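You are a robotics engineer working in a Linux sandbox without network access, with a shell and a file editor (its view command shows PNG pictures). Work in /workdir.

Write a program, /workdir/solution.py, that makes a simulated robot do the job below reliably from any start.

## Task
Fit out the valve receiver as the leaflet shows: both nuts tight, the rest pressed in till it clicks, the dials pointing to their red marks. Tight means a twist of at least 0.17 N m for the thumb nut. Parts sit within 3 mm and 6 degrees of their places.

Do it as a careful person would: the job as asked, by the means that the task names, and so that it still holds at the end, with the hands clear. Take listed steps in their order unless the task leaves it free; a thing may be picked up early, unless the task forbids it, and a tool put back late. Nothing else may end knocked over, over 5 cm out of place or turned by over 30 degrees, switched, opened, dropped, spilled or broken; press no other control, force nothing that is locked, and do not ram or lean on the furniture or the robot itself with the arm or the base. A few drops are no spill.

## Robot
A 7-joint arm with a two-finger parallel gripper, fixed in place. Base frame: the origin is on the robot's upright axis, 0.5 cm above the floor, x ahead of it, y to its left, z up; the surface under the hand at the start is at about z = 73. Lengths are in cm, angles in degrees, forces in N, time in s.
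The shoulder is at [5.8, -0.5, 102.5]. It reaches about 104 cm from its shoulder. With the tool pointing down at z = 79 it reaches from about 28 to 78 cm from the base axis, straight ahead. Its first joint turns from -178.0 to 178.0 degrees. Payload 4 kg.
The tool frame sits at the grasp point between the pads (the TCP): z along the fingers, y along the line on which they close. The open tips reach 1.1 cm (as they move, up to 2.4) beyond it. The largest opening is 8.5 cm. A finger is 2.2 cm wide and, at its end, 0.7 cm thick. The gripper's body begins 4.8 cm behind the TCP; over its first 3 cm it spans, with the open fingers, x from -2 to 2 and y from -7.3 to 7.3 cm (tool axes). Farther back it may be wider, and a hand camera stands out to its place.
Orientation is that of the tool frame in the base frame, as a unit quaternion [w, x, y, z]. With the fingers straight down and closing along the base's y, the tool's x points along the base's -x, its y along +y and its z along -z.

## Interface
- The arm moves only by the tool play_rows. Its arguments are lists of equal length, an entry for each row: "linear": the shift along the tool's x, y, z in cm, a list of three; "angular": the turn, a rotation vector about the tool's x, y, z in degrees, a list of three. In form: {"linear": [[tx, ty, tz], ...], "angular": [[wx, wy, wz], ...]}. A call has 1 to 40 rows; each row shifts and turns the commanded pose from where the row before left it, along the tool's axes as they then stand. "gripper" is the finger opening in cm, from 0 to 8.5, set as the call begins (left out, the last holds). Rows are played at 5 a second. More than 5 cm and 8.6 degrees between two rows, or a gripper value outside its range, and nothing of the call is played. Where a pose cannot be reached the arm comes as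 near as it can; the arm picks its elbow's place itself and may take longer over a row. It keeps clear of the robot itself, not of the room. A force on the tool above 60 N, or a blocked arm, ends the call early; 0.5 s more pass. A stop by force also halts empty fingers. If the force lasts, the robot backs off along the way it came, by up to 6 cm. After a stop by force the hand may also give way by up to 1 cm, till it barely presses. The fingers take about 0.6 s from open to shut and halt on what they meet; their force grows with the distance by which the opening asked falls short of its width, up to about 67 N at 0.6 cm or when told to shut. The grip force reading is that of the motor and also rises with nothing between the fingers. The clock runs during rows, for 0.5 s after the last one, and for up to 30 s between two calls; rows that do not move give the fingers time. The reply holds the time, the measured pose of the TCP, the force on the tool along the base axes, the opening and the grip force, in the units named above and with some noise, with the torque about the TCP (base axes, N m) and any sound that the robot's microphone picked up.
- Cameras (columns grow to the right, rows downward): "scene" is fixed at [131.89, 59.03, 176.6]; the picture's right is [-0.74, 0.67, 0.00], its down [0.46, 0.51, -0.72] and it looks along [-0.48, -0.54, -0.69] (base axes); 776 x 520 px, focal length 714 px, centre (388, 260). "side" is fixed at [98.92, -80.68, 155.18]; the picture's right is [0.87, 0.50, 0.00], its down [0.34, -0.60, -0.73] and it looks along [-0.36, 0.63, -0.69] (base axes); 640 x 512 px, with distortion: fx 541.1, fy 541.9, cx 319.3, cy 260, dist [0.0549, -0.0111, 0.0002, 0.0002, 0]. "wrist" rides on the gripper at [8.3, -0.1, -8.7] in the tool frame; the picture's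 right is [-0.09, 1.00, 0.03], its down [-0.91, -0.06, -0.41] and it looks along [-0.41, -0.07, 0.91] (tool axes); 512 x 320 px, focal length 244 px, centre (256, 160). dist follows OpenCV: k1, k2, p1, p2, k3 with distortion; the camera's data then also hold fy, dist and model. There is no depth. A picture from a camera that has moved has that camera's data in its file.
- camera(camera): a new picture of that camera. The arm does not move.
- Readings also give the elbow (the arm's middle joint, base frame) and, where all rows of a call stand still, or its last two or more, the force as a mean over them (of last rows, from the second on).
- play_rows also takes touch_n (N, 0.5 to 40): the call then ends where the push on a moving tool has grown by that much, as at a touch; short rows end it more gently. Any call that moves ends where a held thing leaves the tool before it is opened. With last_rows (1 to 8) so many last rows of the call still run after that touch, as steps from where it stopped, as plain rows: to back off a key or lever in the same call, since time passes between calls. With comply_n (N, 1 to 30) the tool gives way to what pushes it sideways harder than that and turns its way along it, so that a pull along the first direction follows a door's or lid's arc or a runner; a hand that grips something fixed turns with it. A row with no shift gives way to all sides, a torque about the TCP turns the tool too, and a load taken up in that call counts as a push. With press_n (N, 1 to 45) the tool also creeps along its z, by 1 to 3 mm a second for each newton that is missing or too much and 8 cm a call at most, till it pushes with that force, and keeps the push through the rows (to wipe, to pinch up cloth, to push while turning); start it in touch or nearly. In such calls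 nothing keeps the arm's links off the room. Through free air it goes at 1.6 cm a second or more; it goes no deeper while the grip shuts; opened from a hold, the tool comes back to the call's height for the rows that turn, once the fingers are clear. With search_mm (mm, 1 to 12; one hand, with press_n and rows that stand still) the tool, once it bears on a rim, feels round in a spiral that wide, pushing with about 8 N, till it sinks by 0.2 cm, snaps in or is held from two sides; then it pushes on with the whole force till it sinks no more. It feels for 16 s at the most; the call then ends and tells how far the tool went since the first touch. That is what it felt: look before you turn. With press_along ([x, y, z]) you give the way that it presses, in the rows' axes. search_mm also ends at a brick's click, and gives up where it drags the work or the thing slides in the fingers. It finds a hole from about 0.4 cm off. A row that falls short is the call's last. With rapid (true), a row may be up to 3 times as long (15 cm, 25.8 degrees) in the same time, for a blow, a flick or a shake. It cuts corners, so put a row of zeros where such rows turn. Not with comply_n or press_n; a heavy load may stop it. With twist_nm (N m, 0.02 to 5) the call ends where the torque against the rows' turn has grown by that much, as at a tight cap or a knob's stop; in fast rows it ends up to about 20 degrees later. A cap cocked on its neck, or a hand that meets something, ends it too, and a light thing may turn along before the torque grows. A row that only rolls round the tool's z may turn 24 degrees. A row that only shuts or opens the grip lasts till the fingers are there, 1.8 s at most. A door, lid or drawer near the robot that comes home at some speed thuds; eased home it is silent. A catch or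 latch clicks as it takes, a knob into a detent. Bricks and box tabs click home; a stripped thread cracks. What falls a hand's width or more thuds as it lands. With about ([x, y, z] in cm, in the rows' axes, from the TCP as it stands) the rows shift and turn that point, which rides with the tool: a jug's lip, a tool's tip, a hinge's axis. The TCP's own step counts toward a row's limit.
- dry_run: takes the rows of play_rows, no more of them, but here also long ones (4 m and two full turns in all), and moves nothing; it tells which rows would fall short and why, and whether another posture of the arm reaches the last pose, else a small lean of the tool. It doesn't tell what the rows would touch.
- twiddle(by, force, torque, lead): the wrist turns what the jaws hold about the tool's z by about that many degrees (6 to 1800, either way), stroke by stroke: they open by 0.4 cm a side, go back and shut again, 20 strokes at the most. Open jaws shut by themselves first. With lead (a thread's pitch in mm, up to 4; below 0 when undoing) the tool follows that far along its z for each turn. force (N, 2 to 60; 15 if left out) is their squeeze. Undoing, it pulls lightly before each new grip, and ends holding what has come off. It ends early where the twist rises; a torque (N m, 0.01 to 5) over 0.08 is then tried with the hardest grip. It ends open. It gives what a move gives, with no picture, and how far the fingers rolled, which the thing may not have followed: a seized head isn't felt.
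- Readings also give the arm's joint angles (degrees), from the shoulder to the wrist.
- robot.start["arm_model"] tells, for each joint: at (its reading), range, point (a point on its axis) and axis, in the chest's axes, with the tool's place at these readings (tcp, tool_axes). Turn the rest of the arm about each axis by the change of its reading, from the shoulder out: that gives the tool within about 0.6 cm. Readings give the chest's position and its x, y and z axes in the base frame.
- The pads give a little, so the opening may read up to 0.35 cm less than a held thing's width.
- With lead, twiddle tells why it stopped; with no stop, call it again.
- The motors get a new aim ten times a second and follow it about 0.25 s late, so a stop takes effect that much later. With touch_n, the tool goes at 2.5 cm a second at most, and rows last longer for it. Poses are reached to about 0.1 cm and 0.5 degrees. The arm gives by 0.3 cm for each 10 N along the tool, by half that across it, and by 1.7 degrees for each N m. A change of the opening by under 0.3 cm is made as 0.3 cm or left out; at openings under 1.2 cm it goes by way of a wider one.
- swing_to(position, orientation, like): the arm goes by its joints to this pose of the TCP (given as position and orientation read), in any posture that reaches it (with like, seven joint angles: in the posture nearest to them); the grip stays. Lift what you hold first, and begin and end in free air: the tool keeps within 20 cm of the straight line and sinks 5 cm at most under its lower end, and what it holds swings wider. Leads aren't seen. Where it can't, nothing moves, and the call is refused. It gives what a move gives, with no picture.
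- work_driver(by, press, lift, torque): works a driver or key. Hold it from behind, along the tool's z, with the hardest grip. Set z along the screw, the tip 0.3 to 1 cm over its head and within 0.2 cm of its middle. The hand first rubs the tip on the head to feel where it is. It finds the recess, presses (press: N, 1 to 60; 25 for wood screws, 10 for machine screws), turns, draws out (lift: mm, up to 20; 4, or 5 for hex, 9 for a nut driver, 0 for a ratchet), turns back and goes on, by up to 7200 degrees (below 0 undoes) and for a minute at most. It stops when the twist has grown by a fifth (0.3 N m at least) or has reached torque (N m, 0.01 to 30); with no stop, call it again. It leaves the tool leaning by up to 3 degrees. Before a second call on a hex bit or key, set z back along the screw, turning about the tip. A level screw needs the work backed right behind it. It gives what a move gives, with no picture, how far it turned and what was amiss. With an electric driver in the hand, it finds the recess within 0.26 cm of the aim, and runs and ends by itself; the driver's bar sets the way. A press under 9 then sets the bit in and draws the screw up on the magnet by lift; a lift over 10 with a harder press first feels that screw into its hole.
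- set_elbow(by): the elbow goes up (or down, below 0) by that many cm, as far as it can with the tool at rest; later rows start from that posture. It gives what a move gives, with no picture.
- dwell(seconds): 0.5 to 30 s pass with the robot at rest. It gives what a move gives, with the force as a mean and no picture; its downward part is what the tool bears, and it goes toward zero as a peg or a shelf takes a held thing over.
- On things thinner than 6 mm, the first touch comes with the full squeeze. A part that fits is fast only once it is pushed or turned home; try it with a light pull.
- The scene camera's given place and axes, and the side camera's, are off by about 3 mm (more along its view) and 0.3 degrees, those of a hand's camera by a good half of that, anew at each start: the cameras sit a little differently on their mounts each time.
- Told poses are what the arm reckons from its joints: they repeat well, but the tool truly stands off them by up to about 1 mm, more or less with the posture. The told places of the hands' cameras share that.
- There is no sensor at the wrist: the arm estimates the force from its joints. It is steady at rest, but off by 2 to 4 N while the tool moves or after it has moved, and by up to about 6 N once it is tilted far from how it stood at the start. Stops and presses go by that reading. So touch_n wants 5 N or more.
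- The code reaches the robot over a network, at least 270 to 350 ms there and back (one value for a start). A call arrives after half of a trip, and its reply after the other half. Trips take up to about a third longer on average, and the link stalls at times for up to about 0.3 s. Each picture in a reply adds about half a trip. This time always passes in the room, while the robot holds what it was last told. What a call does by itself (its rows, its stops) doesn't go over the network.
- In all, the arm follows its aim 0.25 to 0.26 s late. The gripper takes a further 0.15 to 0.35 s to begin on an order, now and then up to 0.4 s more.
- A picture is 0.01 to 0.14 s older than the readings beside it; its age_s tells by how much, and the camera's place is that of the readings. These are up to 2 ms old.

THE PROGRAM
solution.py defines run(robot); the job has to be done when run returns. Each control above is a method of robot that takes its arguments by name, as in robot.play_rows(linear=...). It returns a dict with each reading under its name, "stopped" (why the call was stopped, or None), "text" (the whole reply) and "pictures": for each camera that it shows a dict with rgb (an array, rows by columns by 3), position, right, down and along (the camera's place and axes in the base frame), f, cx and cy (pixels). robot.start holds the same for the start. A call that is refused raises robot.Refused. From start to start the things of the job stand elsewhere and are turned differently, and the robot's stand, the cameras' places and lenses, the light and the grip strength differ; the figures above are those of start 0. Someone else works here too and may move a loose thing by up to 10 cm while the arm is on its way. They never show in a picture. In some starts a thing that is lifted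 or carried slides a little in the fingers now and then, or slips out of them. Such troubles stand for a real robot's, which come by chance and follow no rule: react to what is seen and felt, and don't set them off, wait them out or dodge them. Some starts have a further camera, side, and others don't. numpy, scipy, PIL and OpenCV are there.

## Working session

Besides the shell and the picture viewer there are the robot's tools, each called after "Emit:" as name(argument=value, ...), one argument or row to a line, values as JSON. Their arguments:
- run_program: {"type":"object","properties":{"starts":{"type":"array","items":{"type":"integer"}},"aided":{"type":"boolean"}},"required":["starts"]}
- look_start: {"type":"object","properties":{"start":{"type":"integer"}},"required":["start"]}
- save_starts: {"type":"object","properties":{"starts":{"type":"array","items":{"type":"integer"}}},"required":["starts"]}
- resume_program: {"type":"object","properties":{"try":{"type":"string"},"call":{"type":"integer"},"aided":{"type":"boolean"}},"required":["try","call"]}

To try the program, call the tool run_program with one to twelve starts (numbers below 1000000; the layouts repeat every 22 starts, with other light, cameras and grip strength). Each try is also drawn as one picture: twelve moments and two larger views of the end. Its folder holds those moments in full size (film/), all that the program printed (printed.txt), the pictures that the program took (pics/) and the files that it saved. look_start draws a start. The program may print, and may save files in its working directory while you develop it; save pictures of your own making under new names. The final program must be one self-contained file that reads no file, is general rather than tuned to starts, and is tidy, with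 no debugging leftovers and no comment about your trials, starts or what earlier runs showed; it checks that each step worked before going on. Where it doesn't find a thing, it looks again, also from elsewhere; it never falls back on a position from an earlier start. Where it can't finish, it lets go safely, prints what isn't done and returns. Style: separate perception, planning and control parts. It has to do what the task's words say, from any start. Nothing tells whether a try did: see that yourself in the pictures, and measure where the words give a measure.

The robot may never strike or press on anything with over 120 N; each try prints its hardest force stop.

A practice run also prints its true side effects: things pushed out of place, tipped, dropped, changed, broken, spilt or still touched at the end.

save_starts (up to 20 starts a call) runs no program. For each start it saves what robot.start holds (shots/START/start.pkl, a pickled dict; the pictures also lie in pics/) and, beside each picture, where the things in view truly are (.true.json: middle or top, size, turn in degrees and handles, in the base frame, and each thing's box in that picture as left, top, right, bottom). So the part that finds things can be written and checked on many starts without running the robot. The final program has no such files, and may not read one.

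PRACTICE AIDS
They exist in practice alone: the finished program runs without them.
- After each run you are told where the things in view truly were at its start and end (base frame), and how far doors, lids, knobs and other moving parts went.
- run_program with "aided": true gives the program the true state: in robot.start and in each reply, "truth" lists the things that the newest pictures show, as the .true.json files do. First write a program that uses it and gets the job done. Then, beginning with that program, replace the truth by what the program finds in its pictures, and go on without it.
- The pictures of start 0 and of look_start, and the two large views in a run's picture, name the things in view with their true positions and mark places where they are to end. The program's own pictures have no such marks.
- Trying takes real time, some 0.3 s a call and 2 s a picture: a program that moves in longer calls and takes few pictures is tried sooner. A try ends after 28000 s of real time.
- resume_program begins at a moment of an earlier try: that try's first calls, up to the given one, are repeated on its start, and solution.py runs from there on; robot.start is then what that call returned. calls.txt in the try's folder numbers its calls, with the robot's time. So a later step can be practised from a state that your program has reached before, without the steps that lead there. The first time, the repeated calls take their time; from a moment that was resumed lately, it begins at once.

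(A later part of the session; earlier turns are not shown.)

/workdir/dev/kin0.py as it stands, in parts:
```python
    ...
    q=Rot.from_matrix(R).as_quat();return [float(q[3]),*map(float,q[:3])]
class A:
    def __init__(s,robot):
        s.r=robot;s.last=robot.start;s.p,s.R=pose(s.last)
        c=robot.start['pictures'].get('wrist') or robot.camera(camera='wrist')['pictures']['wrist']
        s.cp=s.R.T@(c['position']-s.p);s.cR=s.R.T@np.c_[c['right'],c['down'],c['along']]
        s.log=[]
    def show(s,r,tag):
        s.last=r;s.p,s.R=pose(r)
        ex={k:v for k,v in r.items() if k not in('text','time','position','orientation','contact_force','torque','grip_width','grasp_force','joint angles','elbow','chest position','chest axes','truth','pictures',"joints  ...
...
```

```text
truly, at the start (base frame, cm): receiver cabinet middle [67.6, 12.3, 78.6], turned 88.0 degrees; iron transformer middle [58.7, 42.4, 77.0], turned -83.0 degrees; red valve middle [52.1, -22.9, 76.1], turned -72.0 degrees; gold valve middle [50.7, -12.7, 75.9], turned 146.0 degrees; silver valve middle [75.3, -16.7, 76.5], turned 54.0 degrees; green tuning coil middle [65.4, -19.1, 78.8], turned 91.0 degrees; orange tuning coil middle [77.6, -23.9, 75.4], turned 95.0 degrees; plug-in condenser middle [65.7, -13.7, 75.6], turned 99.0 degrees; plug-in condenser middle [60.3, -10.5, 75.6], turned 148.0 degrees; tuning dial middle [71.5, 32.5, 76.0], turned -118.0 degrees; tuning dial middle [70.7, 45.0, 76.0], turned -170.0 degrees; pilot light middle [68.1, -20.5, 75.7], turned -133.0 degrees; thumb nut middle [54.1, 18.2, 75.8], turned 80.0 degrees; thumb nut middle [46.9, 41.1, 75.0], turned -8.0 degrees; loudspeaker horn middle [57.0, 33.8, 80.6], turned -179.0 degrees; receiver leaflet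 middle [42.1, 11.5, 87.4], turned 91.0 degrees
truly, at the end (base frame, cm): receiver cabinet middle [67.6, 12.3, 78.6], turned 88.0 degrees; iron transformer middle [58.7, 42.4, 77.0], turned -83.0 degrees; red valve middle [52.1, -22.9, 76.1], turned -72.0 degrees; gold valve middle [50.8, -12.9, 75.9], turned 145.0 degrees; silver valve middle [75.3, -16.7, 76.5], turned 54.0 degrees; green tuning coil middle [65.4, -19.1, 78.8], turned 91.0 degrees; orange tuning coil middle [77.6, -23.9, 75.4], turned 95.0 degrees; plug-in condenser middle [65.7, -13.7, 75.6], turned 99.0 degrees; plug-in condenser middle [60.3, -10.5, 75.6], turned 148.0 degrees; tuning dial middle [71.5, 32.5, 76.0], turned -118.0 degrees; tuning dial middle [70.7, 45.0, 76.0], turned -170.0 degrees; pilot light middle [68.1, -20.5, 75.7], turned -132.0 degrees; thumb nut middle [54.1, 18.2, 75.8], turned 80.0 degrees; thumb nut middle [46.9, 41.1, 75.0], turned -8.0 degrees; loudspeaker horn middle [57.0, 33.8, 80.6], turned -179.0 degrees; receiver leaflet middle [41.5, 11.1, 87.4], turned 91.0 degrees
4.54, 89.5] F [0.7, 0.0, 0.4] T [-0.15, 0.23, 0.1] g 8.53 0.1 q [5.8, 23.6, -1.4, 113.8, -33.1, 30.3, 17.6] {}
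   want [  7.17  23.48   0.   113.9  -33.98  30.35  18.09] [0.04 0.05 0.  ] 0.10610359970212441
swing 120.6 [67.68, 32.17, 89.46] F [0.2, 0.3, 0.4] T [-0.14, 0.11, 0.04] g 8.53 0.1 q [32.8, 47.9, 0.9, 65.0, 13.7, 50.4, 17.6] {}
   want [32.53 47.91  0.   64.97 14.67 50.63 16.95] [ 0.02  0.02 -0.04] 0.030276487269994545
swing 124.0 [68.95, 28.54, 89.55] F [-0.9, 0.6, -0.3] T [-0.15, 0.03, 0.05] g 8.53 0.1 q [17.2, 47.1, -0.8, 67.9, -19.4, 48.5, -3.6] {}
   want [ 17.75  47.1    0.    67.7  -19.98  48.93  -3.52] [0.03 0.03 0.05] 0.24768360583727994
swing 127.5 [53.18, 32.97, 90.88] F [-0.9, 1.0, 0.6] T [-0.2, 0.05, -0.01] g 8.53 0.2 q [42.0, 32.4, 1.3, 93.0, 18.0, 38.6, 10.7] {}
   want [41.19 32.49  0.   92.57 18.73 39.33 10.21] [-0.06 -0.   -0.07] 0.2432500753063542
swing 131.3 [54.98, 29.52, 90.6] F [-0.7, 0.1, 0.0] T [0.04, -0.04, -0.11] g 8.53 0.0 q [21.8, 32.5, -1.0, 94.5, -25.0, 38.4, 5.4] {}
   want [ 22.73  32.4    0.    94.78 -25.75  38.21   5.94] [ 0.04 -0.    0.03] 0.17846173563435827
swing 135.0 [66.97, 44.11, 89.49] F [-1.2, 0.7, -0.6] T [-0.12, -0.08, 0.1] g 8.53 0.0 q [40.4, 56.8, 0.3, 46.2, 12.4, 60.0, 20.8] {}
   want [40.43 56.81  0.   46.15 12.86 60.15 20.41] [ 0.01  0.02 -0.01] 0.15075348376594896
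swing 138.1 [68.76, 40.72, 89.5] F [-0.4, 1.6, 0.0] T [-0.28, 0.05, 0.04] g 8.53 0.2 q [26.0, 55.6, -1.9, 49.9, -16.0, 57.3, -8.6] {}
   want [ 26.93  55.52   0.    49.9  -17.49  57.58  -8.11] [0.02 0.04 0.  ] 0.31595903947722315
swing 141.4 [55.02, 41.28, 89.55] F [-1.0, 0.0, 0.2] T [0.0, -0.05, 0.05] g 8.53 0.0 q [45.7, 40.8, 0.6, 79.5, 16.0, 43.3, 14.2] {}
   want [45.57 40.93  0.   79.25 16.72 43.75 13.54] [-0.01  0.05  0.05] 0.276882101898152
swing 144.9 [57.03, 38.0, 89.49] F [-0.1, 0.1, -0.4] T [0.08, 0.13, 0.05] g 8.53 0.0 q [28.6, 40.4, -1.3, 81.6, -21.4, 42.2, -0.1] {}
   want [ 29.3   40.36   0.    81.51 -22.78  42.61   1.08] [-0.01  0.05 -0.01] 0.26650583549053
swing 148.7 [43.37, 39.56, 89.47] F [-0.1, 1.6, 0.7] T [-0.12, -0.02, -0.01] g 8.53 0.1 q [53.7, 30.3, 0.6, 100.0, 21.0, 34.5, 6.8] {}
   want [ 53.34  30.27   0.   100.09  21.35  34.5    6.52] [-0.01  0.03 -0.03] 0.14870076054354983
swing 152.8 [45.76, 36.48, 89.49] F [-0.3, 0.6, -0.5] T [-0.01, -0.04, 0.08] g 8.53 0.0 q [32.6, 30.1, -1.1, 101.8, -28.1, 34.2, 10.0] {}
   want [ 33.57  30.     0.   101.86 -28.91  34.32  10.46] [ 0.02 -0.02 -0.01] 0.06873493926458894

start 31: the program ran to its end; ended at 157 s after 79 calls; force stops 0; side effects: none; picture: runs/005_start31/film.png
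truly, at the start (base frame, cm): receiver cabinet middle [58.2, 42.6, 77.3], turned 31.0 degrees; iron transformer middle [33.4, 56.0, 75.8], turned -51.0 degrees; red valve middle [94.9, 23.0, 74.6], turned 41.0 degrees; gold valve middle [64.2, 10.5, 78.1], turned 128.0 degrees; silver valve middle [57.3, 10.9, 75.2], turned -139.0 degrees; green tuning coil middle [72.8, 10.6, 77.5], turned 128.0 degrees; orange tuning coil middle [60.6, 5.8, 74.2], turned 95.0 degrees; plug-in condenser middle [68.9, 20.2, 74.4], turned 31.0 degrees; plug-in condenser middle [77.9, 7.1, 74.0], turned 96.0 degrees; tuning dial middle [45.5, 56.2, 74.8], turned -162.0 degrees; tuning dial middle [35.6, 67.5, 74.4], turned -138.0 degrees; pilot light middle [65.2, -4.9, 73.7], turned 38.0 degrees; thumb nut middle [39.3, 53.2, 74.6], turned -151.0 degrees; thumb nut middle [29.7, 61.7, 73.8], turned 165.0 degrees; loudspeaker horn middle [34.9, 47.1, 79.3], turned -142.0 degrees; receiver leaflet middle [36.1, 20.6, 86.2], turned 128.0 degrees
truly, at the end (base frame, cm): receiver cabinet middle [58.2, 42.6, 77.3], turned 31.0 degrees; iron transformer middle [33.4, 56.0, 75.8], turned -51.0 degrees; red valve middle [94.9, 23.0, 74.6], turned 41.0 degrees; gold valve middle [64.2, 10.5, 78.1], turned 128.0 degrees; silver valve middle [57.3, 10.9, 75.2], turned -139.0 degrees; green tuning coil middle [72.8, 10.6, 77.5], turned 128.0 degrees; orange tuning coil middle [60.6, 5.8, 74.2], turned 95.0 degrees; plug-in condenser middle [68.9, 20.2, 74.4], turned 31.0 degrees; plug-in condenser middle [77.9, 7.1, 74.0], turned 96.0 degrees; tuning dial middle [45.5, 56.2, 74.8], turned -162.0 degrees; tuning dial middle [35.6, 67.5, 74.4], turned -138.0 degrees; pilot light middle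 [65.2, -4.9, 73.7], turned 38.0 degrees; thumb nut middle [39.3, 53.2, 74.6], turned -151.0 degrees; thumb nut middle [29.7, 61.7, 73.8], turned 165.0 degrees; loudspeaker horn middle [34.9, 47.1, 79.3], turned -142.0 degrees; purple t-shirt middle [15.5, 66.4, 76.3], its own corners (two of the hem, then the upper outer ends) [[21.3, 71.3, 73.1], [16.2, 66.8, 73.1], [6.7, 71.4, 73.1], [25.5, 64.0, 73.1]], the middle of its top edge [6.5, 61.9, 73.3], 21% lying open
 89.49] F [0.2, -1.3, -2.5] T [0.28, 0.14, 0.19] g 8.52 0.1 q [47.1, 39.5, -1.2, 85.9, -16.7, 29.0, -6.9] {}
   want [ 47.98  39.42   0.    85.79 -18.18  29.48  -6.04] [ 0.04  0.04 -0.01] 0.18745289236929047
swing 121.0 [36.53, 52.62, 89.59] F [1.9, -2.0, -2.2] T [0.41, 0.18, 0.22] g 8.52 0.0 q [64.7, 33.5, 0.1, 97.9, 24.2, 23.5, 3.4] {}
   want [64.68 33.56  0.   97.95 24.72 23.47  2.96] [-0.06  0.01  0.09] 0.1596821472665208
swing 124.8 [40.68, 49.4, 89.48] F [0.9, 0.1, -1.9] T [0.06, 0.06, 0.21] g 8.52 0.2 q [48.9, 33.2, -1.6, 98.4, -21.7, 23.5, -0.6] {}
   want [ 50.15  33.13   0.    98.43 -23.43  23.78   0.43] [-0.03  0.06 -0.02] 0.2246107146775177
swing 129.2 [32.24, 46.5, 89.64] F [1.8, -1.5, -1.8] T [0.28, 0.04, 0.15] g 8.52 0.0 q [65.4, 26.1, -1.0, 112.0, 34.9, 18.3, -8.4] {}
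   want [ 66.47  26.06   0.   112.33  35.    17.92  -8.97] [0.04 0.02 0.07] 0.21603580482700593
swing 134.1 [36.35, 43.22, 89.49] F [2.1, 0.4, -2.9] T [0.15, 0.24, 0.2] g 8.52 0.1 q [47.8, 25.8, -1.6, 112.6, -31.1, 18.2, 10.5] {}
   want [ 49.17  25.71   0.   112.75 -33.38  18.18  12.2 ] [ 0.01 -0.03 -0.01] 0.2784881497515171
swing 138.6 [30.73, 55.17, 89.49] F [1.7, -1.1, -3.3] T [0.44, 0.09, 0.28] g 8.52 0.0 q [70.9, 33.1, 0.6, 98.8, 23.9, 22.8, 3.7] {}
   want [70.71 33.13  0.   98.8  25.19 23.11  2.41] [-0.04  0.04 -0.01] 0.19941940222742763
swing 142.5 [35.21, 52.36, 89.48] F [0.9, -1.5, -1.6] T [0.25, 0.08, 0.16] g 8.52 0.1 q [55.1, 32.9, -1.0, 99.1, -23.0, 23.5, 0.4] {}
   want [ 56.06  32.7    0.    99.27 -23.87  23.42   0.96] [ 0.01  0.06 -0.02] 0.2673608232879507
swing 146.0 [33.01, 66.53, 89.46] F [0.9, -1.2, -1.2] T [0.43, 0.17, 0.28] g 8.52 0.0 q [71.3, 45.8, -0.6, 72.9, 16.3, 35.2, 13.8] {}
   want [71.77 45.74  0.   73.06 15.81 35.09 13.96] [ 0.    0.01 -0.04] 0.08264840574244421
swing 149.0 [37.63, 63.86, 89.53] F [1.5, -1.4, -1.5] T [0.28, 0.15, 0.15] g 8.52 0.0 q [58.9, 45.4, -1.6, 73.4, -13.1, 35.5, -11.4] {}
   want [ 60.    45.25   0.    73.74 -14.94  35.29 -10.26] [ 0.07 -0.02  0.03] 0.20777204064935872
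swing 152.4 [27.12, 60.55, 89.56] F [2.9, -1.5, -1.8] T [0.36, 0.37, 0.31] g 8.52 0.0 q [74.9, 37.0, -0.4, 90.9, 21.8, 26.8, 6.8] {}
   want [75.26 37.04  0.   90.97 21.4  26.56  6.95] [-0.04 -0.05  0.06] 0.20399616114565514
swing 155.9 [31.83, 58.15, 89.54] F [2.2, -2.0, -3.1] T [0.52, 0.18, 0.36] g 8.52 0.0 q [60.9, 36.6, -1.0, 91.4, -19.2, 26.9, -4.0] {}
   want [ 61.71  36.6    0.    91.5  -20.26  26.84  -3.45] [ 0.01 -0.03  0.04] 0.23567078395993424

start 10: the program ran to its end; ended at 154 s after 75 calls; force stops 0; side effects: none; picture: runs/005_start10/film.png
truly, at the start (base frame, cm): receiver cabinet middle [60.3, -6.0, 78.5], turned 93.0 degrees; iron transformer middle [42.7, 24.6, 76.9], turned -79.0 degrees; red valve middle [59.9, -44.1, 75.8], turned -61.0 degrees; gold valve middle [52.4, -43.2, 76.1], turned 33.0 degrees; silver valve middle [48.9, -36.7, 76.3], turned -116.0 degrees; green tuning coil middle [59.8, -36.7, 78.6], turned 96.0 degrees; orange tuning coil middle [59.5, -23.4, 76.5], turned -20.0 degrees; plug-in condenser middle [70.3, -41.5, 74.8], turned -83.0 degrees; plug-in condenser middle [70.4, -38.3, 75.6], turned 2.0 degrees; tuning dial middle [65.8, 14.1, 76.0], turned -166.0 degrees; tuning dial middle [56.2, 26.4, 76.0], turned -177.0 degrees; pilot light middle [57.8, -30.3, 75.6], turned -102.0 degrees; thumb nut middle [48.4, 0.6, 75.8], turned 24.0 degrees; thumb nut middle [60.2, 31.2, 75.0], turned -21.0 degrees; loudspeaker horn middle [48.0, 13.8, 80.4], turned -174.0 degrees; receiver leaflet middle [34.4, -8.9, 87.4], turned 96.0 degrees
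truly, at the end (base frame, cm): receiver cabinet middle [60.3, -6.0, 78.5], turned 93.0 degrees; iron transformer middle [42.7, 24.6, 76.9], turned -79.0 degrees; red valve middle [59.9, -44.1, 75.8], turned -61.0 degrees; gold valve middle [52.4, -43.2, 76.1], turned 33.0 degrees; silver valve middle [48.9, -36.7, 76.3], turned -116.0 degrees; green tuning coil middle [59.8, -36.7, 78.6], turned 96.0 degrees; orange tuning coil middle [59.5, -23.4, 76.5], turned -20.0 degrees; plug-in condenser middle [70.3, -41.5, 74.8], turned -83.0 degrees; plug-in condenser middle [70.4, -38.3, 75.6], turned 2.0 degrees; tuning dial middle [65.8, 14.1, 76.0], turned -166.0 degrees; tuning dial middle [56.2, 26.4, 76.0], turned -177.0 degrees; pilot light middle [57.8, -30.3, 75.6], turned -102.0 degrees; thumb nut middle [48.4, 0.6, 75.8], turned 24.0 degrees; thumb nut middle [60.2, 31.2, 75.0], turned -21.0 degrees; loudspeaker horn middle [48.0, 13.8, 80.4], turned -174.0 degrees; purple t-shirt middle [41.9, 40.8, 77.5], its own corners (two of the hem, then the upper outer ends) [[49.5, 41.8, 74.3], [42.8, 40.8, 74.3], [37.3, 49.8, 74.3], [49.1, 33.4, 74.3]], the middle of its top edge [32.0, 42.0, 74.5], 21% lying open
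0.34] g 8.52 0.0 q [-31.8, 28.8, -0.5, 107.5, -29.7, 19.0, 3.5] {}
   want [-31.42  28.77   0.   107.36 -30.38  19.4    3.85] [0.04 0.03 0.02] 0.14233428882360855
swing 106.0 [62.95, 16.01, 89.46] F [-1.0, -1.0, -1.6] T [-0.03, -0.14, -0.15] g 8.52 0.0 q [21.0, 31.8, 1.0, 101.3, 23.7, 21.6, -0.6] {}
   want [ 20.43  31.77   0.   101.39  25.18  21.81  -1.91] [ 0.02  0.02 -0.04] 0.15671185399667323
swing 109.9 [64.04, 11.17, 89.49] F [-0.9, 4.0, -0.3] T [-0.52, -0.06, -0.31] g 8.52 0.2 q [4.5, 31.8, -2.0, 101.7, -23.7, 21.1, -2.8] {}
   want [  5.99  31.79   0.   101.47 -26.25  21.75  -0.96] [-0.05 -0.03 -0.01] 0.19434423708936968
swing 115.3 [44.99, 15.43, 90.23] F [-0.8, 3.4, -3.7] T [-0.3, -0.15, -0.51] g 8.52 0.1 q [30.7, 13.9, 1.8, 131.3, 50.3, 13.1, -31.5] {}
   want [ 29.74  14.07   0.   131.35  53.41  13.82 -34.92] [ 0.01 -0.    0.07] 0.32016880404708886
swing 122.0 [46.51, 10.74, 90.17] F [0.2, 3.5, -3.1] T [-0.43, -0.13, -0.21] g 8.52 0.0 q [3.3, 14.2, -3.5, 131.4, -52.3, 13.2, 30.2] {}
   want [  6.46  14.09   0.   131.41 -54.86  14.03  32.52] [-0.03 -0.02 -0.01] 0.13367130171801622
swing 127.7 [52.89, 27.53, 89.48] F [0.9, 3.0, -3.6] T [-0.43, -0.09, -0.16] g 8.52 0.0 q [36.4, 27.0, 1.0, 110.7, 31.2, 17.8, -9.1] {}
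   want [ 35.74  27.11   0.   110.4   31.7   18.25  -9.48] [-0.06  0.02 -0.02] 0.2504398874889889
swing 132.3 [55.28, 23.19, 89.55] F [0.2, 3.8, -0.4] T [-0.58, 0.15, -0.27] g 8.52 0.1 q [19.3, 27.2, -0.2, 110.2, -32.3, 18.6, 6.2] {}
   want [ 19.62  27.14   0.   110.49 -33.01  18.24   6.87] [0.01 0.02 0.05] 0.2052401411058302
swing 136.5 [56.9, 32.21, 89.47] F [0.4, 3.0, -2.6] T [-0.44, 0.09, -0.28] g 8.52 0.1 q [37.7, 32.9, 1.2, 99.1, 22.2, 22.7, 1.1] {}
   want [36.92 32.88  0.   99.19 23.92 22.74 -0.43] [-0.01  0.02 -0.03] 0.2135353764630274
swing 140.3 [59.36, 27.91, 89.49] F [-0.8, 3.6, 0.2] T [-0.53, 0.03, -0.25] g 8.52 0.1 q [22.1, 32.9, -0.9, 99.5, -23.9, 22.2, -3.3] {}
   want [ 22.83  32.9    0.    99.28 -24.95  22.67  -2.5 ] [-0.03 -0.02 -0.01] 0.1274750550587252
swing 145.8 [39.39, 25.4, 89.49] F [-0.4, 3.7, -0.8] T [-0.38, 0.11, -0.31] g 8.52 0.1 q [48.0, 15.0, 3.3, 132.1, 58.1, 11.9, -39.9] {}
   want [ 45.4   15.04   0.   131.95  58.9   12.95 -40.58] [ 0.04  0.04 -0.01] 0.3627379906695017
swing 153.2 [42.16, 21.3, 89.47] F [-0.5, 3.0, -1.0] T [-0.51, 0.09, -0.25] g 8.52 0.2 q [22.3, 15.1, 0.1, 132.0, -59.8, 13.0, 37.5] {}
   want [ 22.09  15.1    0.   132.03 -60.56  13.17  38.39] [ 0.04  0.02 -0.03] 0.26672504189719565

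start 11: the program ran to its end; ended at 165 s after 79 calls; force stops 0; side effects: none; picture: runs/005_start11/film.png
truly, at the start (base frame, cm): receiver cabinet middle [67.4, -3.0, 77.7], turned -12.0 degrees; iron transformer middle [55.1, 30.9, 76.1], turned 78.0 degrees; red valve middle [47.7, -44.4, 74.9], turned 132.0 degrees; gold valve middle [66.2, -31.4, 75.6], turned -55.0 degrees; silver valve middle [53.5, -22.0, 75.7], turned -35.0 degrees; green tuning coil middle [55.7, -33.5, 77.9], turned 86.0 degrees; orange tuning coil middle [44.9, -30.8, 74.8], turned 175.0 degrees; plug-in condenser middle [59.4, -32.0, 74.8], turned 155.0 degrees; plug-in condenser middle [67.8, -39.4, 74.6], turned -11.0 degrees; tuning dial middle [70.0, 18.0, 75.1], turned 156.0 degrees; tuning dial middle [66.4, 27.3, 75.1], turned 136.0 degrees; pilot light middle [62.4, -24.1, 74.8], turned 102.0 degrees; thumb nut middle [63.8, 10.6, 75.0], turned -39.0 degrees; thumb nut middle [64.4, 31.9, 75.0], turned 69.0 degrees; loudspeaker horn middle [59.4, 18.8, 77.3], turned -100.0 degrees; receiver leaflet middle [35.4, -0.6, 86.5], turned 86.0 degrees
truly, at the end (base frame, cm): receiver cabinet middle [67.4, -3.0, 77.7], turned -12.0 degrees; iron transformer middle [55.1, 30.9, 76.1], turned 78.0 degrees; red valve middle [47.7, -44.4, 74.9], turned 132.0 degrees; gold valve middle [66.2, -31.4, 75.6], turned -55.0 degrees; silver valve middle [53.5, -22.0, 75.7], turned -35.0 degrees; green tuning coil middle [55.7, -33.5, 77.9], turned 86.0 degrees; orange tuning coil middle [44.9, -30.8, 74.8], turned 175.0 degrees; plug-in condenser middle [59.4, -32.0, 74.8], turned 155.0 degrees; plug-in condenser middle [67.8, -39.4, 74.6], turned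 -11.0 degrees; tuning dial middle [70.0, 18.0, 75.1], turned 156.0 degrees; tuning dial middle [66.4, 27.3, 75.1], turned 136.0 degrees; pilot light middle [62.4, -24.1, 74.8], turned 102.0 degrees; thumb nut middle [63.8, 10.6, 75.0], turned -39.0 degrees; thumb nut middle [64.4, 31.9, 75.0], turned 69.0 degrees; loudspeaker horn middle [59.4, 18.8, 77.3], turned -100.0 degrees; purple t-shirt middle [51.1, 47.1, 76.6], its own corners (two of the hem, then the upper outer ends) [[58.7, 46.8, 73.4], [51.9, 47.0, 73.4], [48.0, 56.8, 73.4], [56.9, 38.6, 73.4]], the middle of its top edge [41.5, 49.9, 73.6], 21% lying open
[0.9, 1.3, -1.1] T [-0.3, 0.05, -0.24] g 8.51 0.1 q [0.6, 29.6, -1.2, 105.8, -34.4, 22.9, 8.4] {}
   want [  1.5   29.58   0.   105.71 -35.51  23.38   9.29] [-0.02  0.02 -0.02] 0.10259416841615628
swing 127.9 [66.12, 19.93, 89.52] F [-1.4, 0.0, 1.6] T [-0.03, -0.22, 0.03] g 8.51 0.0 q [22.6, 37.0, 1.2, 89.0, 13.4, 30.7, 10.1] {}
   want [22.05 37.14  0.   88.76 14.73 31.22  9.13] [-0.   -0.02  0.02] 0.30410076713672424
swing 131.5 [68.0, 15.79, 89.58] F [1.3, 1.3, -1.5] T [-0.23, 0.07, -0.18] g 8.51 0.2 q [7.7, 37.4, -0.5, 90.1, -26.0, 29.4, -1.8] {}
   want [  8.17  37.46   0.    90.06 -26.59  29.54  -1.66] [ 0.05 -0.01  0.08] 0.2876454107349558
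swing 135.6 [55.39, 20.44, 89.49] F [1.7, 0.2, 0.1] T [-0.13, 0.11, 0.03] g 8.51 0.0 q [27.9, 26.9, 1.1, 108.5, 20.5, 22.4, 1.3] {}
   want [ 27.26  26.89   0.   108.59  21.88  22.46   0.04] [-0.02 -0.06 -0.01] 0.27449985867551074
swing 140.2 [57.46, 16.46, 89.53] F [0.8, -0.2, 0.9] T [-0.04, -0.08, -0.13] g 8.51 0.0 q [9.3, 27.4, -1.0, 109.7, -36.8, 21.8, 11.4] {}
   want [ 10.04  27.48   0.   109.76 -38.59  22.03  12.99] [-0.04 -0.01  0.03] 0.312577373970617
swing 144.4 [62.29, 28.66, 89.52] F [-1.3, -0.6, -0.5] T [-0.03, -0.19, -0.16] g 8.51 0.1 q [31.0, 36.9, 0.7, 89.1, 14.0, 31.0, 9.7] {}
   want [30.69 36.92  0.   89.19 14.84 31.01  8.99] [0.01 0.01 0.02] 0.09619253066884192
swing 148.0 [64.7, 24.83, 89.48] F [2.2, 1.5, -0.1] T [-0.34, 0.34, -0.15] g 8.51 0.1 q [15.8, 37.4, -1.1, 90.1, -25.4, 29.7, -2.2] {}
   want [ 16.76  37.25   0.    90.49 -26.78  29.36  -1.42] [-0.    0.01 -0.02] 0.3705201798109437
swing 151.6 [60.21, 32.92, 89.5] F [-0.2, -1.0, 0.2] T [0.0, -0.21, 0.01] g 8.51 0.0 q [35.0, 37.2, 0.4, 88.5, 14.0, 31.3, 10.0] {}
   want [34.98 37.2   0.   88.62 14.7  31.28  9.18] [ 0.02 -0.01  0.  ] 0.17453184507206215
swing 155.2 [62.89, 29.3, 89.49] F [1.4, 2.4, 0.5] T [-0.44, 0.1, -0.19] g 8.51 0.0 q [20.5, 37.6, -0.8, 89.9, -25.6, 29.5, -2.3] {}
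   want [ 21.12  37.53   0.    89.93 -26.53  29.6   -1.74] [-0.01  0.01 -0.01] 0.02639963742805074
swing 159.2 [50.8, 31.69, 89.57] F [0.2, 0.1, 0.2] T [-0.16, 0.01, -0.12] g 8.51 0.0 q [40.2, 28.2, 0.8, 106.1, 19.7, 23.2, 2.2] {}
   want [ 39.79  28.29   0.   105.96  20.61  23.53   1.61] [-0.03  0.02  0.07] 0.33259134204545165
swing 163.7 [53.77, 28.19, 89.53] F [0.0, 1.4, 0.5] T [-0.17, -0.03, -0.21] g 8.51 0.0 q [21.3, 28.9, -2.3, 107.0, -34.1, 22.5, 8.3] {}
   want [ 23.14  28.84   0.   107.14 -36.55  22.89  10.55] [ 0.01 -0.02  0.03] 0.28853982945071804

start 12: the program ran to its end; ended at 144 s after 75 calls; force stops 0; side effects: none; picture: runs/005_start12/film.png
truly, at the start (base frame, cm): receiver cabinet middle [60.5, 3.4, 77.8], turned 1.0 degrees; iron transformer middle [54.4, 32.9, 76.4], turned 91.0 degrees; red valve middle [49.4, -26.0, 75.9], turned -66.0 degrees; gold valve middle [38.3, -30.5, 75.2], turned -22.0 degrees; silver valve middle [79.4, -23.2, 75.2], turned 4.0 degrees; green tuning coil middle [58.1, -27.4, 78.0], turned 91.0 degrees; orange tuning coil middle [66.0, -34.9, 74.4], turned -158.0 degrees; plug-in condenser middle [69.3, -30.6, 75.0], turned 93.0 degrees; plug-in condenser middle [56.2, -35.0, 74.3], turned -50.0 degrees; tuning dial middle [69.8, 21.0, 75.1], turned 18.0 degrees; tuning dial middle [65.2, 33.0, 75.4], turned 86.0 degrees; pilot light middle [54.4, -27.4, 75.1], turned -54.0 degrees; thumb nut middle [60.4, 15.4, 75.3], turned -8.0 degrees; thumb nut middle [33.4, 30.0, 74.5], turned 95.0 degrees; loudspeaker horn middle [50.2, 22.4, 77.6], turned 4.0 degrees; receiver leaflet middle [35.0, 1.4, 86.9], turned 91.0 degrees
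truly, at the end (base frame, cm): receiver cabinet middle [60.5, 3.4, 77.8], turned 1.0 degrees; iron transformer middle [54.4, 32.9, 76.4], turned 91.0 degrees; red valve middle [49.4, -26.0, 75.9], turned -66.0 degrees; gold valve middle [38.3, -30.5, 75.2], turned -22.0 degrees; silver valve middle [79.4, -23.2, 75.2], turned 4.0 degrees; green tuning coil middle [58.1, -27.4, 78.0], turned 91.0 degrees; orange tuning coil middle [66.0, -34.9, 74.4], turned -158.0 degrees; plug-in condenser middle [69.3, -30.6, 75.0], turned 93.0 degrees; plug-in condenser middle [56.2, -35.0, 74.3], turned -50.0 degrees; tuning dial middle [69.8, 21.0, 75.1], turned 18.0 degrees; tuning dial middle [65.2, 33.0, 75.4], turned 86.0 degrees; pilot light middle [54.4, -27.4, 75.1], turned -54.0 degrees; thumb nut middle [60.4, 15.4, 75.3], turned -8.0 degrees; thumb nut middle [33.4, 30.0, 74.5], turned 95.0 degrees; loudspeaker horn middle [50.2, 22.4, 77.6], turned 4.0 degrees; purple t-shirt middle [46.5, 50.3, 77.0], its own corners (two of the hem, then the upper outer ends) [[54.1, 50.7, 73.8], [47.4, 50.2, 73.8], [42.6, 59.7, 73.8], [53.0, 42.3, 73.8]], the middle of its top edge [36.7, 52.2, 74.0], 21% lying open
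 T [-0.01, 0.02, -0.07] g 8.51 0.1 q [-25.6, 51.9, -0.3, 58.1, -19.1, 52.0, -8.6] {}
   want [-25.26  51.82   0.    58.35 -19.33  51.81  -8.57] [-0.03 -0.07  0.03] 0.134201322271776
swing 107.8 [56.01, 16.19, 89.55] F [0.5, -1.8, 0.9] T [0.24, 0.08, 0.06] g 8.51 0.1 q [24.2, 27.9, 0.2, 104.5, 20.7, 31.4, 4.2] {}
   want [ 24.22  28.01   0.   104.27  20.77  31.74   3.83] [-0.01  0.02  0.05] 0.40694241367005357
swing 112.0 [57.12, 12.63, 89.49] F [-1.2, 0.2, -0.3] T [-0.1, -0.36, -0.16] g 8.51 0.2 q [3.6, 28.3, -0.9, 105.8, -31.5, 31.4, 10.8] {}
   want [  4.38  28.19   0.   106.01 -32.65  31.34  11.52] [ 0.02  0.01 -0.01] 0.33438801087414444
swing 115.8 [65.34, 21.6, 89.46] F [-0.9, -2.2, 0.2] T [0.26, -0.24, -0.05] g 8.51 0.1 q [24.6, 39.6, -0.2, 82.0, 15.4, 41.7, 11.8] {}
   want [24.97 39.52  0.   82.06 15.56 41.51 11.54] [-0.05  0.02 -0.04] 0.24370273484110289
swing 119.3 [66.65, 18.06, 89.55] F [0.0, -0.3, -1.1] T [0.01, -0.01, -0.11] g 8.51 0.1 q [8.7, 39.3, -0.4, 84.2, -24.3, 39.8, 0.1] {}
   want [  9.08  39.34   0.    84.2  -24.73  39.86   0.05] [ 0.03 -0.03  0.05] 0.3286219909284955
swing 123.3 [45.75, 22.3, 89.52] F [0.4, -0.9, 0.6] T [0.16, 0.02, -0.01] g 8.51 0.1 q [36.4, 20.8, -0.2, 117.1, 25.3, 26.7, -2.4] {}
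   want [ 36.91  20.92   0.   116.92  25.37  27.06  -2.75] [-0.01 -0.02  0.02] 0.26803532432467453
swing 128.0 [47.5, 19.07, 89.48] F [-1.8, -1.2, -0.8] T [0.15, -0.38, -0.07] g 8.51 0.0 q [11.9, 21.5, -1.6, 118.3, -37.4, 27.5, 19.4] {}
   want [ 13.22  21.34   0.   118.48 -39.03  27.66  20.72] [ 0.    0.03 -0.02] 0.3114996129732839
swing 132.2 [60.7, 32.73, 89.49] F [-0.5, -2.9, 0.5] T [0.45, 0.05, 0.13] g 8.51 0.0 q [35.8, 40.2, 0.1, 80.6, 15.1, 42.3, 11.9] {}
   want [35.81 40.23  0.   80.63 15.32 42.18 11.92] [-0.06 -0.01 -0.01] 0.2958486692884763
swing 135.6 [62.68, 29.56, 89.54] F [-0.2, -1.2, -1.0] T [0.29, -0.07, -0.01] g 8.51 0.1 q [19.7, 40.2, -0.5, 82.5, -23.5, 40.7, -1.3] {}
   want [ 20.1   40.03   0.    82.81 -24.34  40.47  -0.52] [0.05 0.02 0.04] 0.3356720424379683
swing 139.3 [50.02, 32.24, 89.54] F [0.6, -1.4, 1.1] T [0.12, 0.04, 0.13] g 8.51 0.1 q [42.4, 30.1, 0.5, 100.3, 19.2, 33.4, 6.2] {}
   want [ 42.25  30.07   0.   100.43  19.64  33.31   5.46] [ 0.02 -0.01  0.04] 0.33492083827706604
swing 143.3 [52.18, 29.22, 89.52] F [0.0, 0.3, -1.8] T [-0.01, -0.11, 0.05] g 8.51 0.0 q [21.8, 30.2, -2.0, 102.4, -29.4, 31.8, 8.1] {}
   want [ 23.29  30.18   0.   102.23 -30.99  32.66   9.15] [ 0.03 -0.01  0.02] 0.22853040538022829
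```

```bash
cd /workdir
sed -i 's/^class A:/import builtins\n_f=open("log.txt","w")\ndef print(*a): builtins.print(*a,file=_f,flush=True)\nclass A:/' dev/kin0.py solution.py; cp solution.py dev/gather.py
```

```text
(no output)
```

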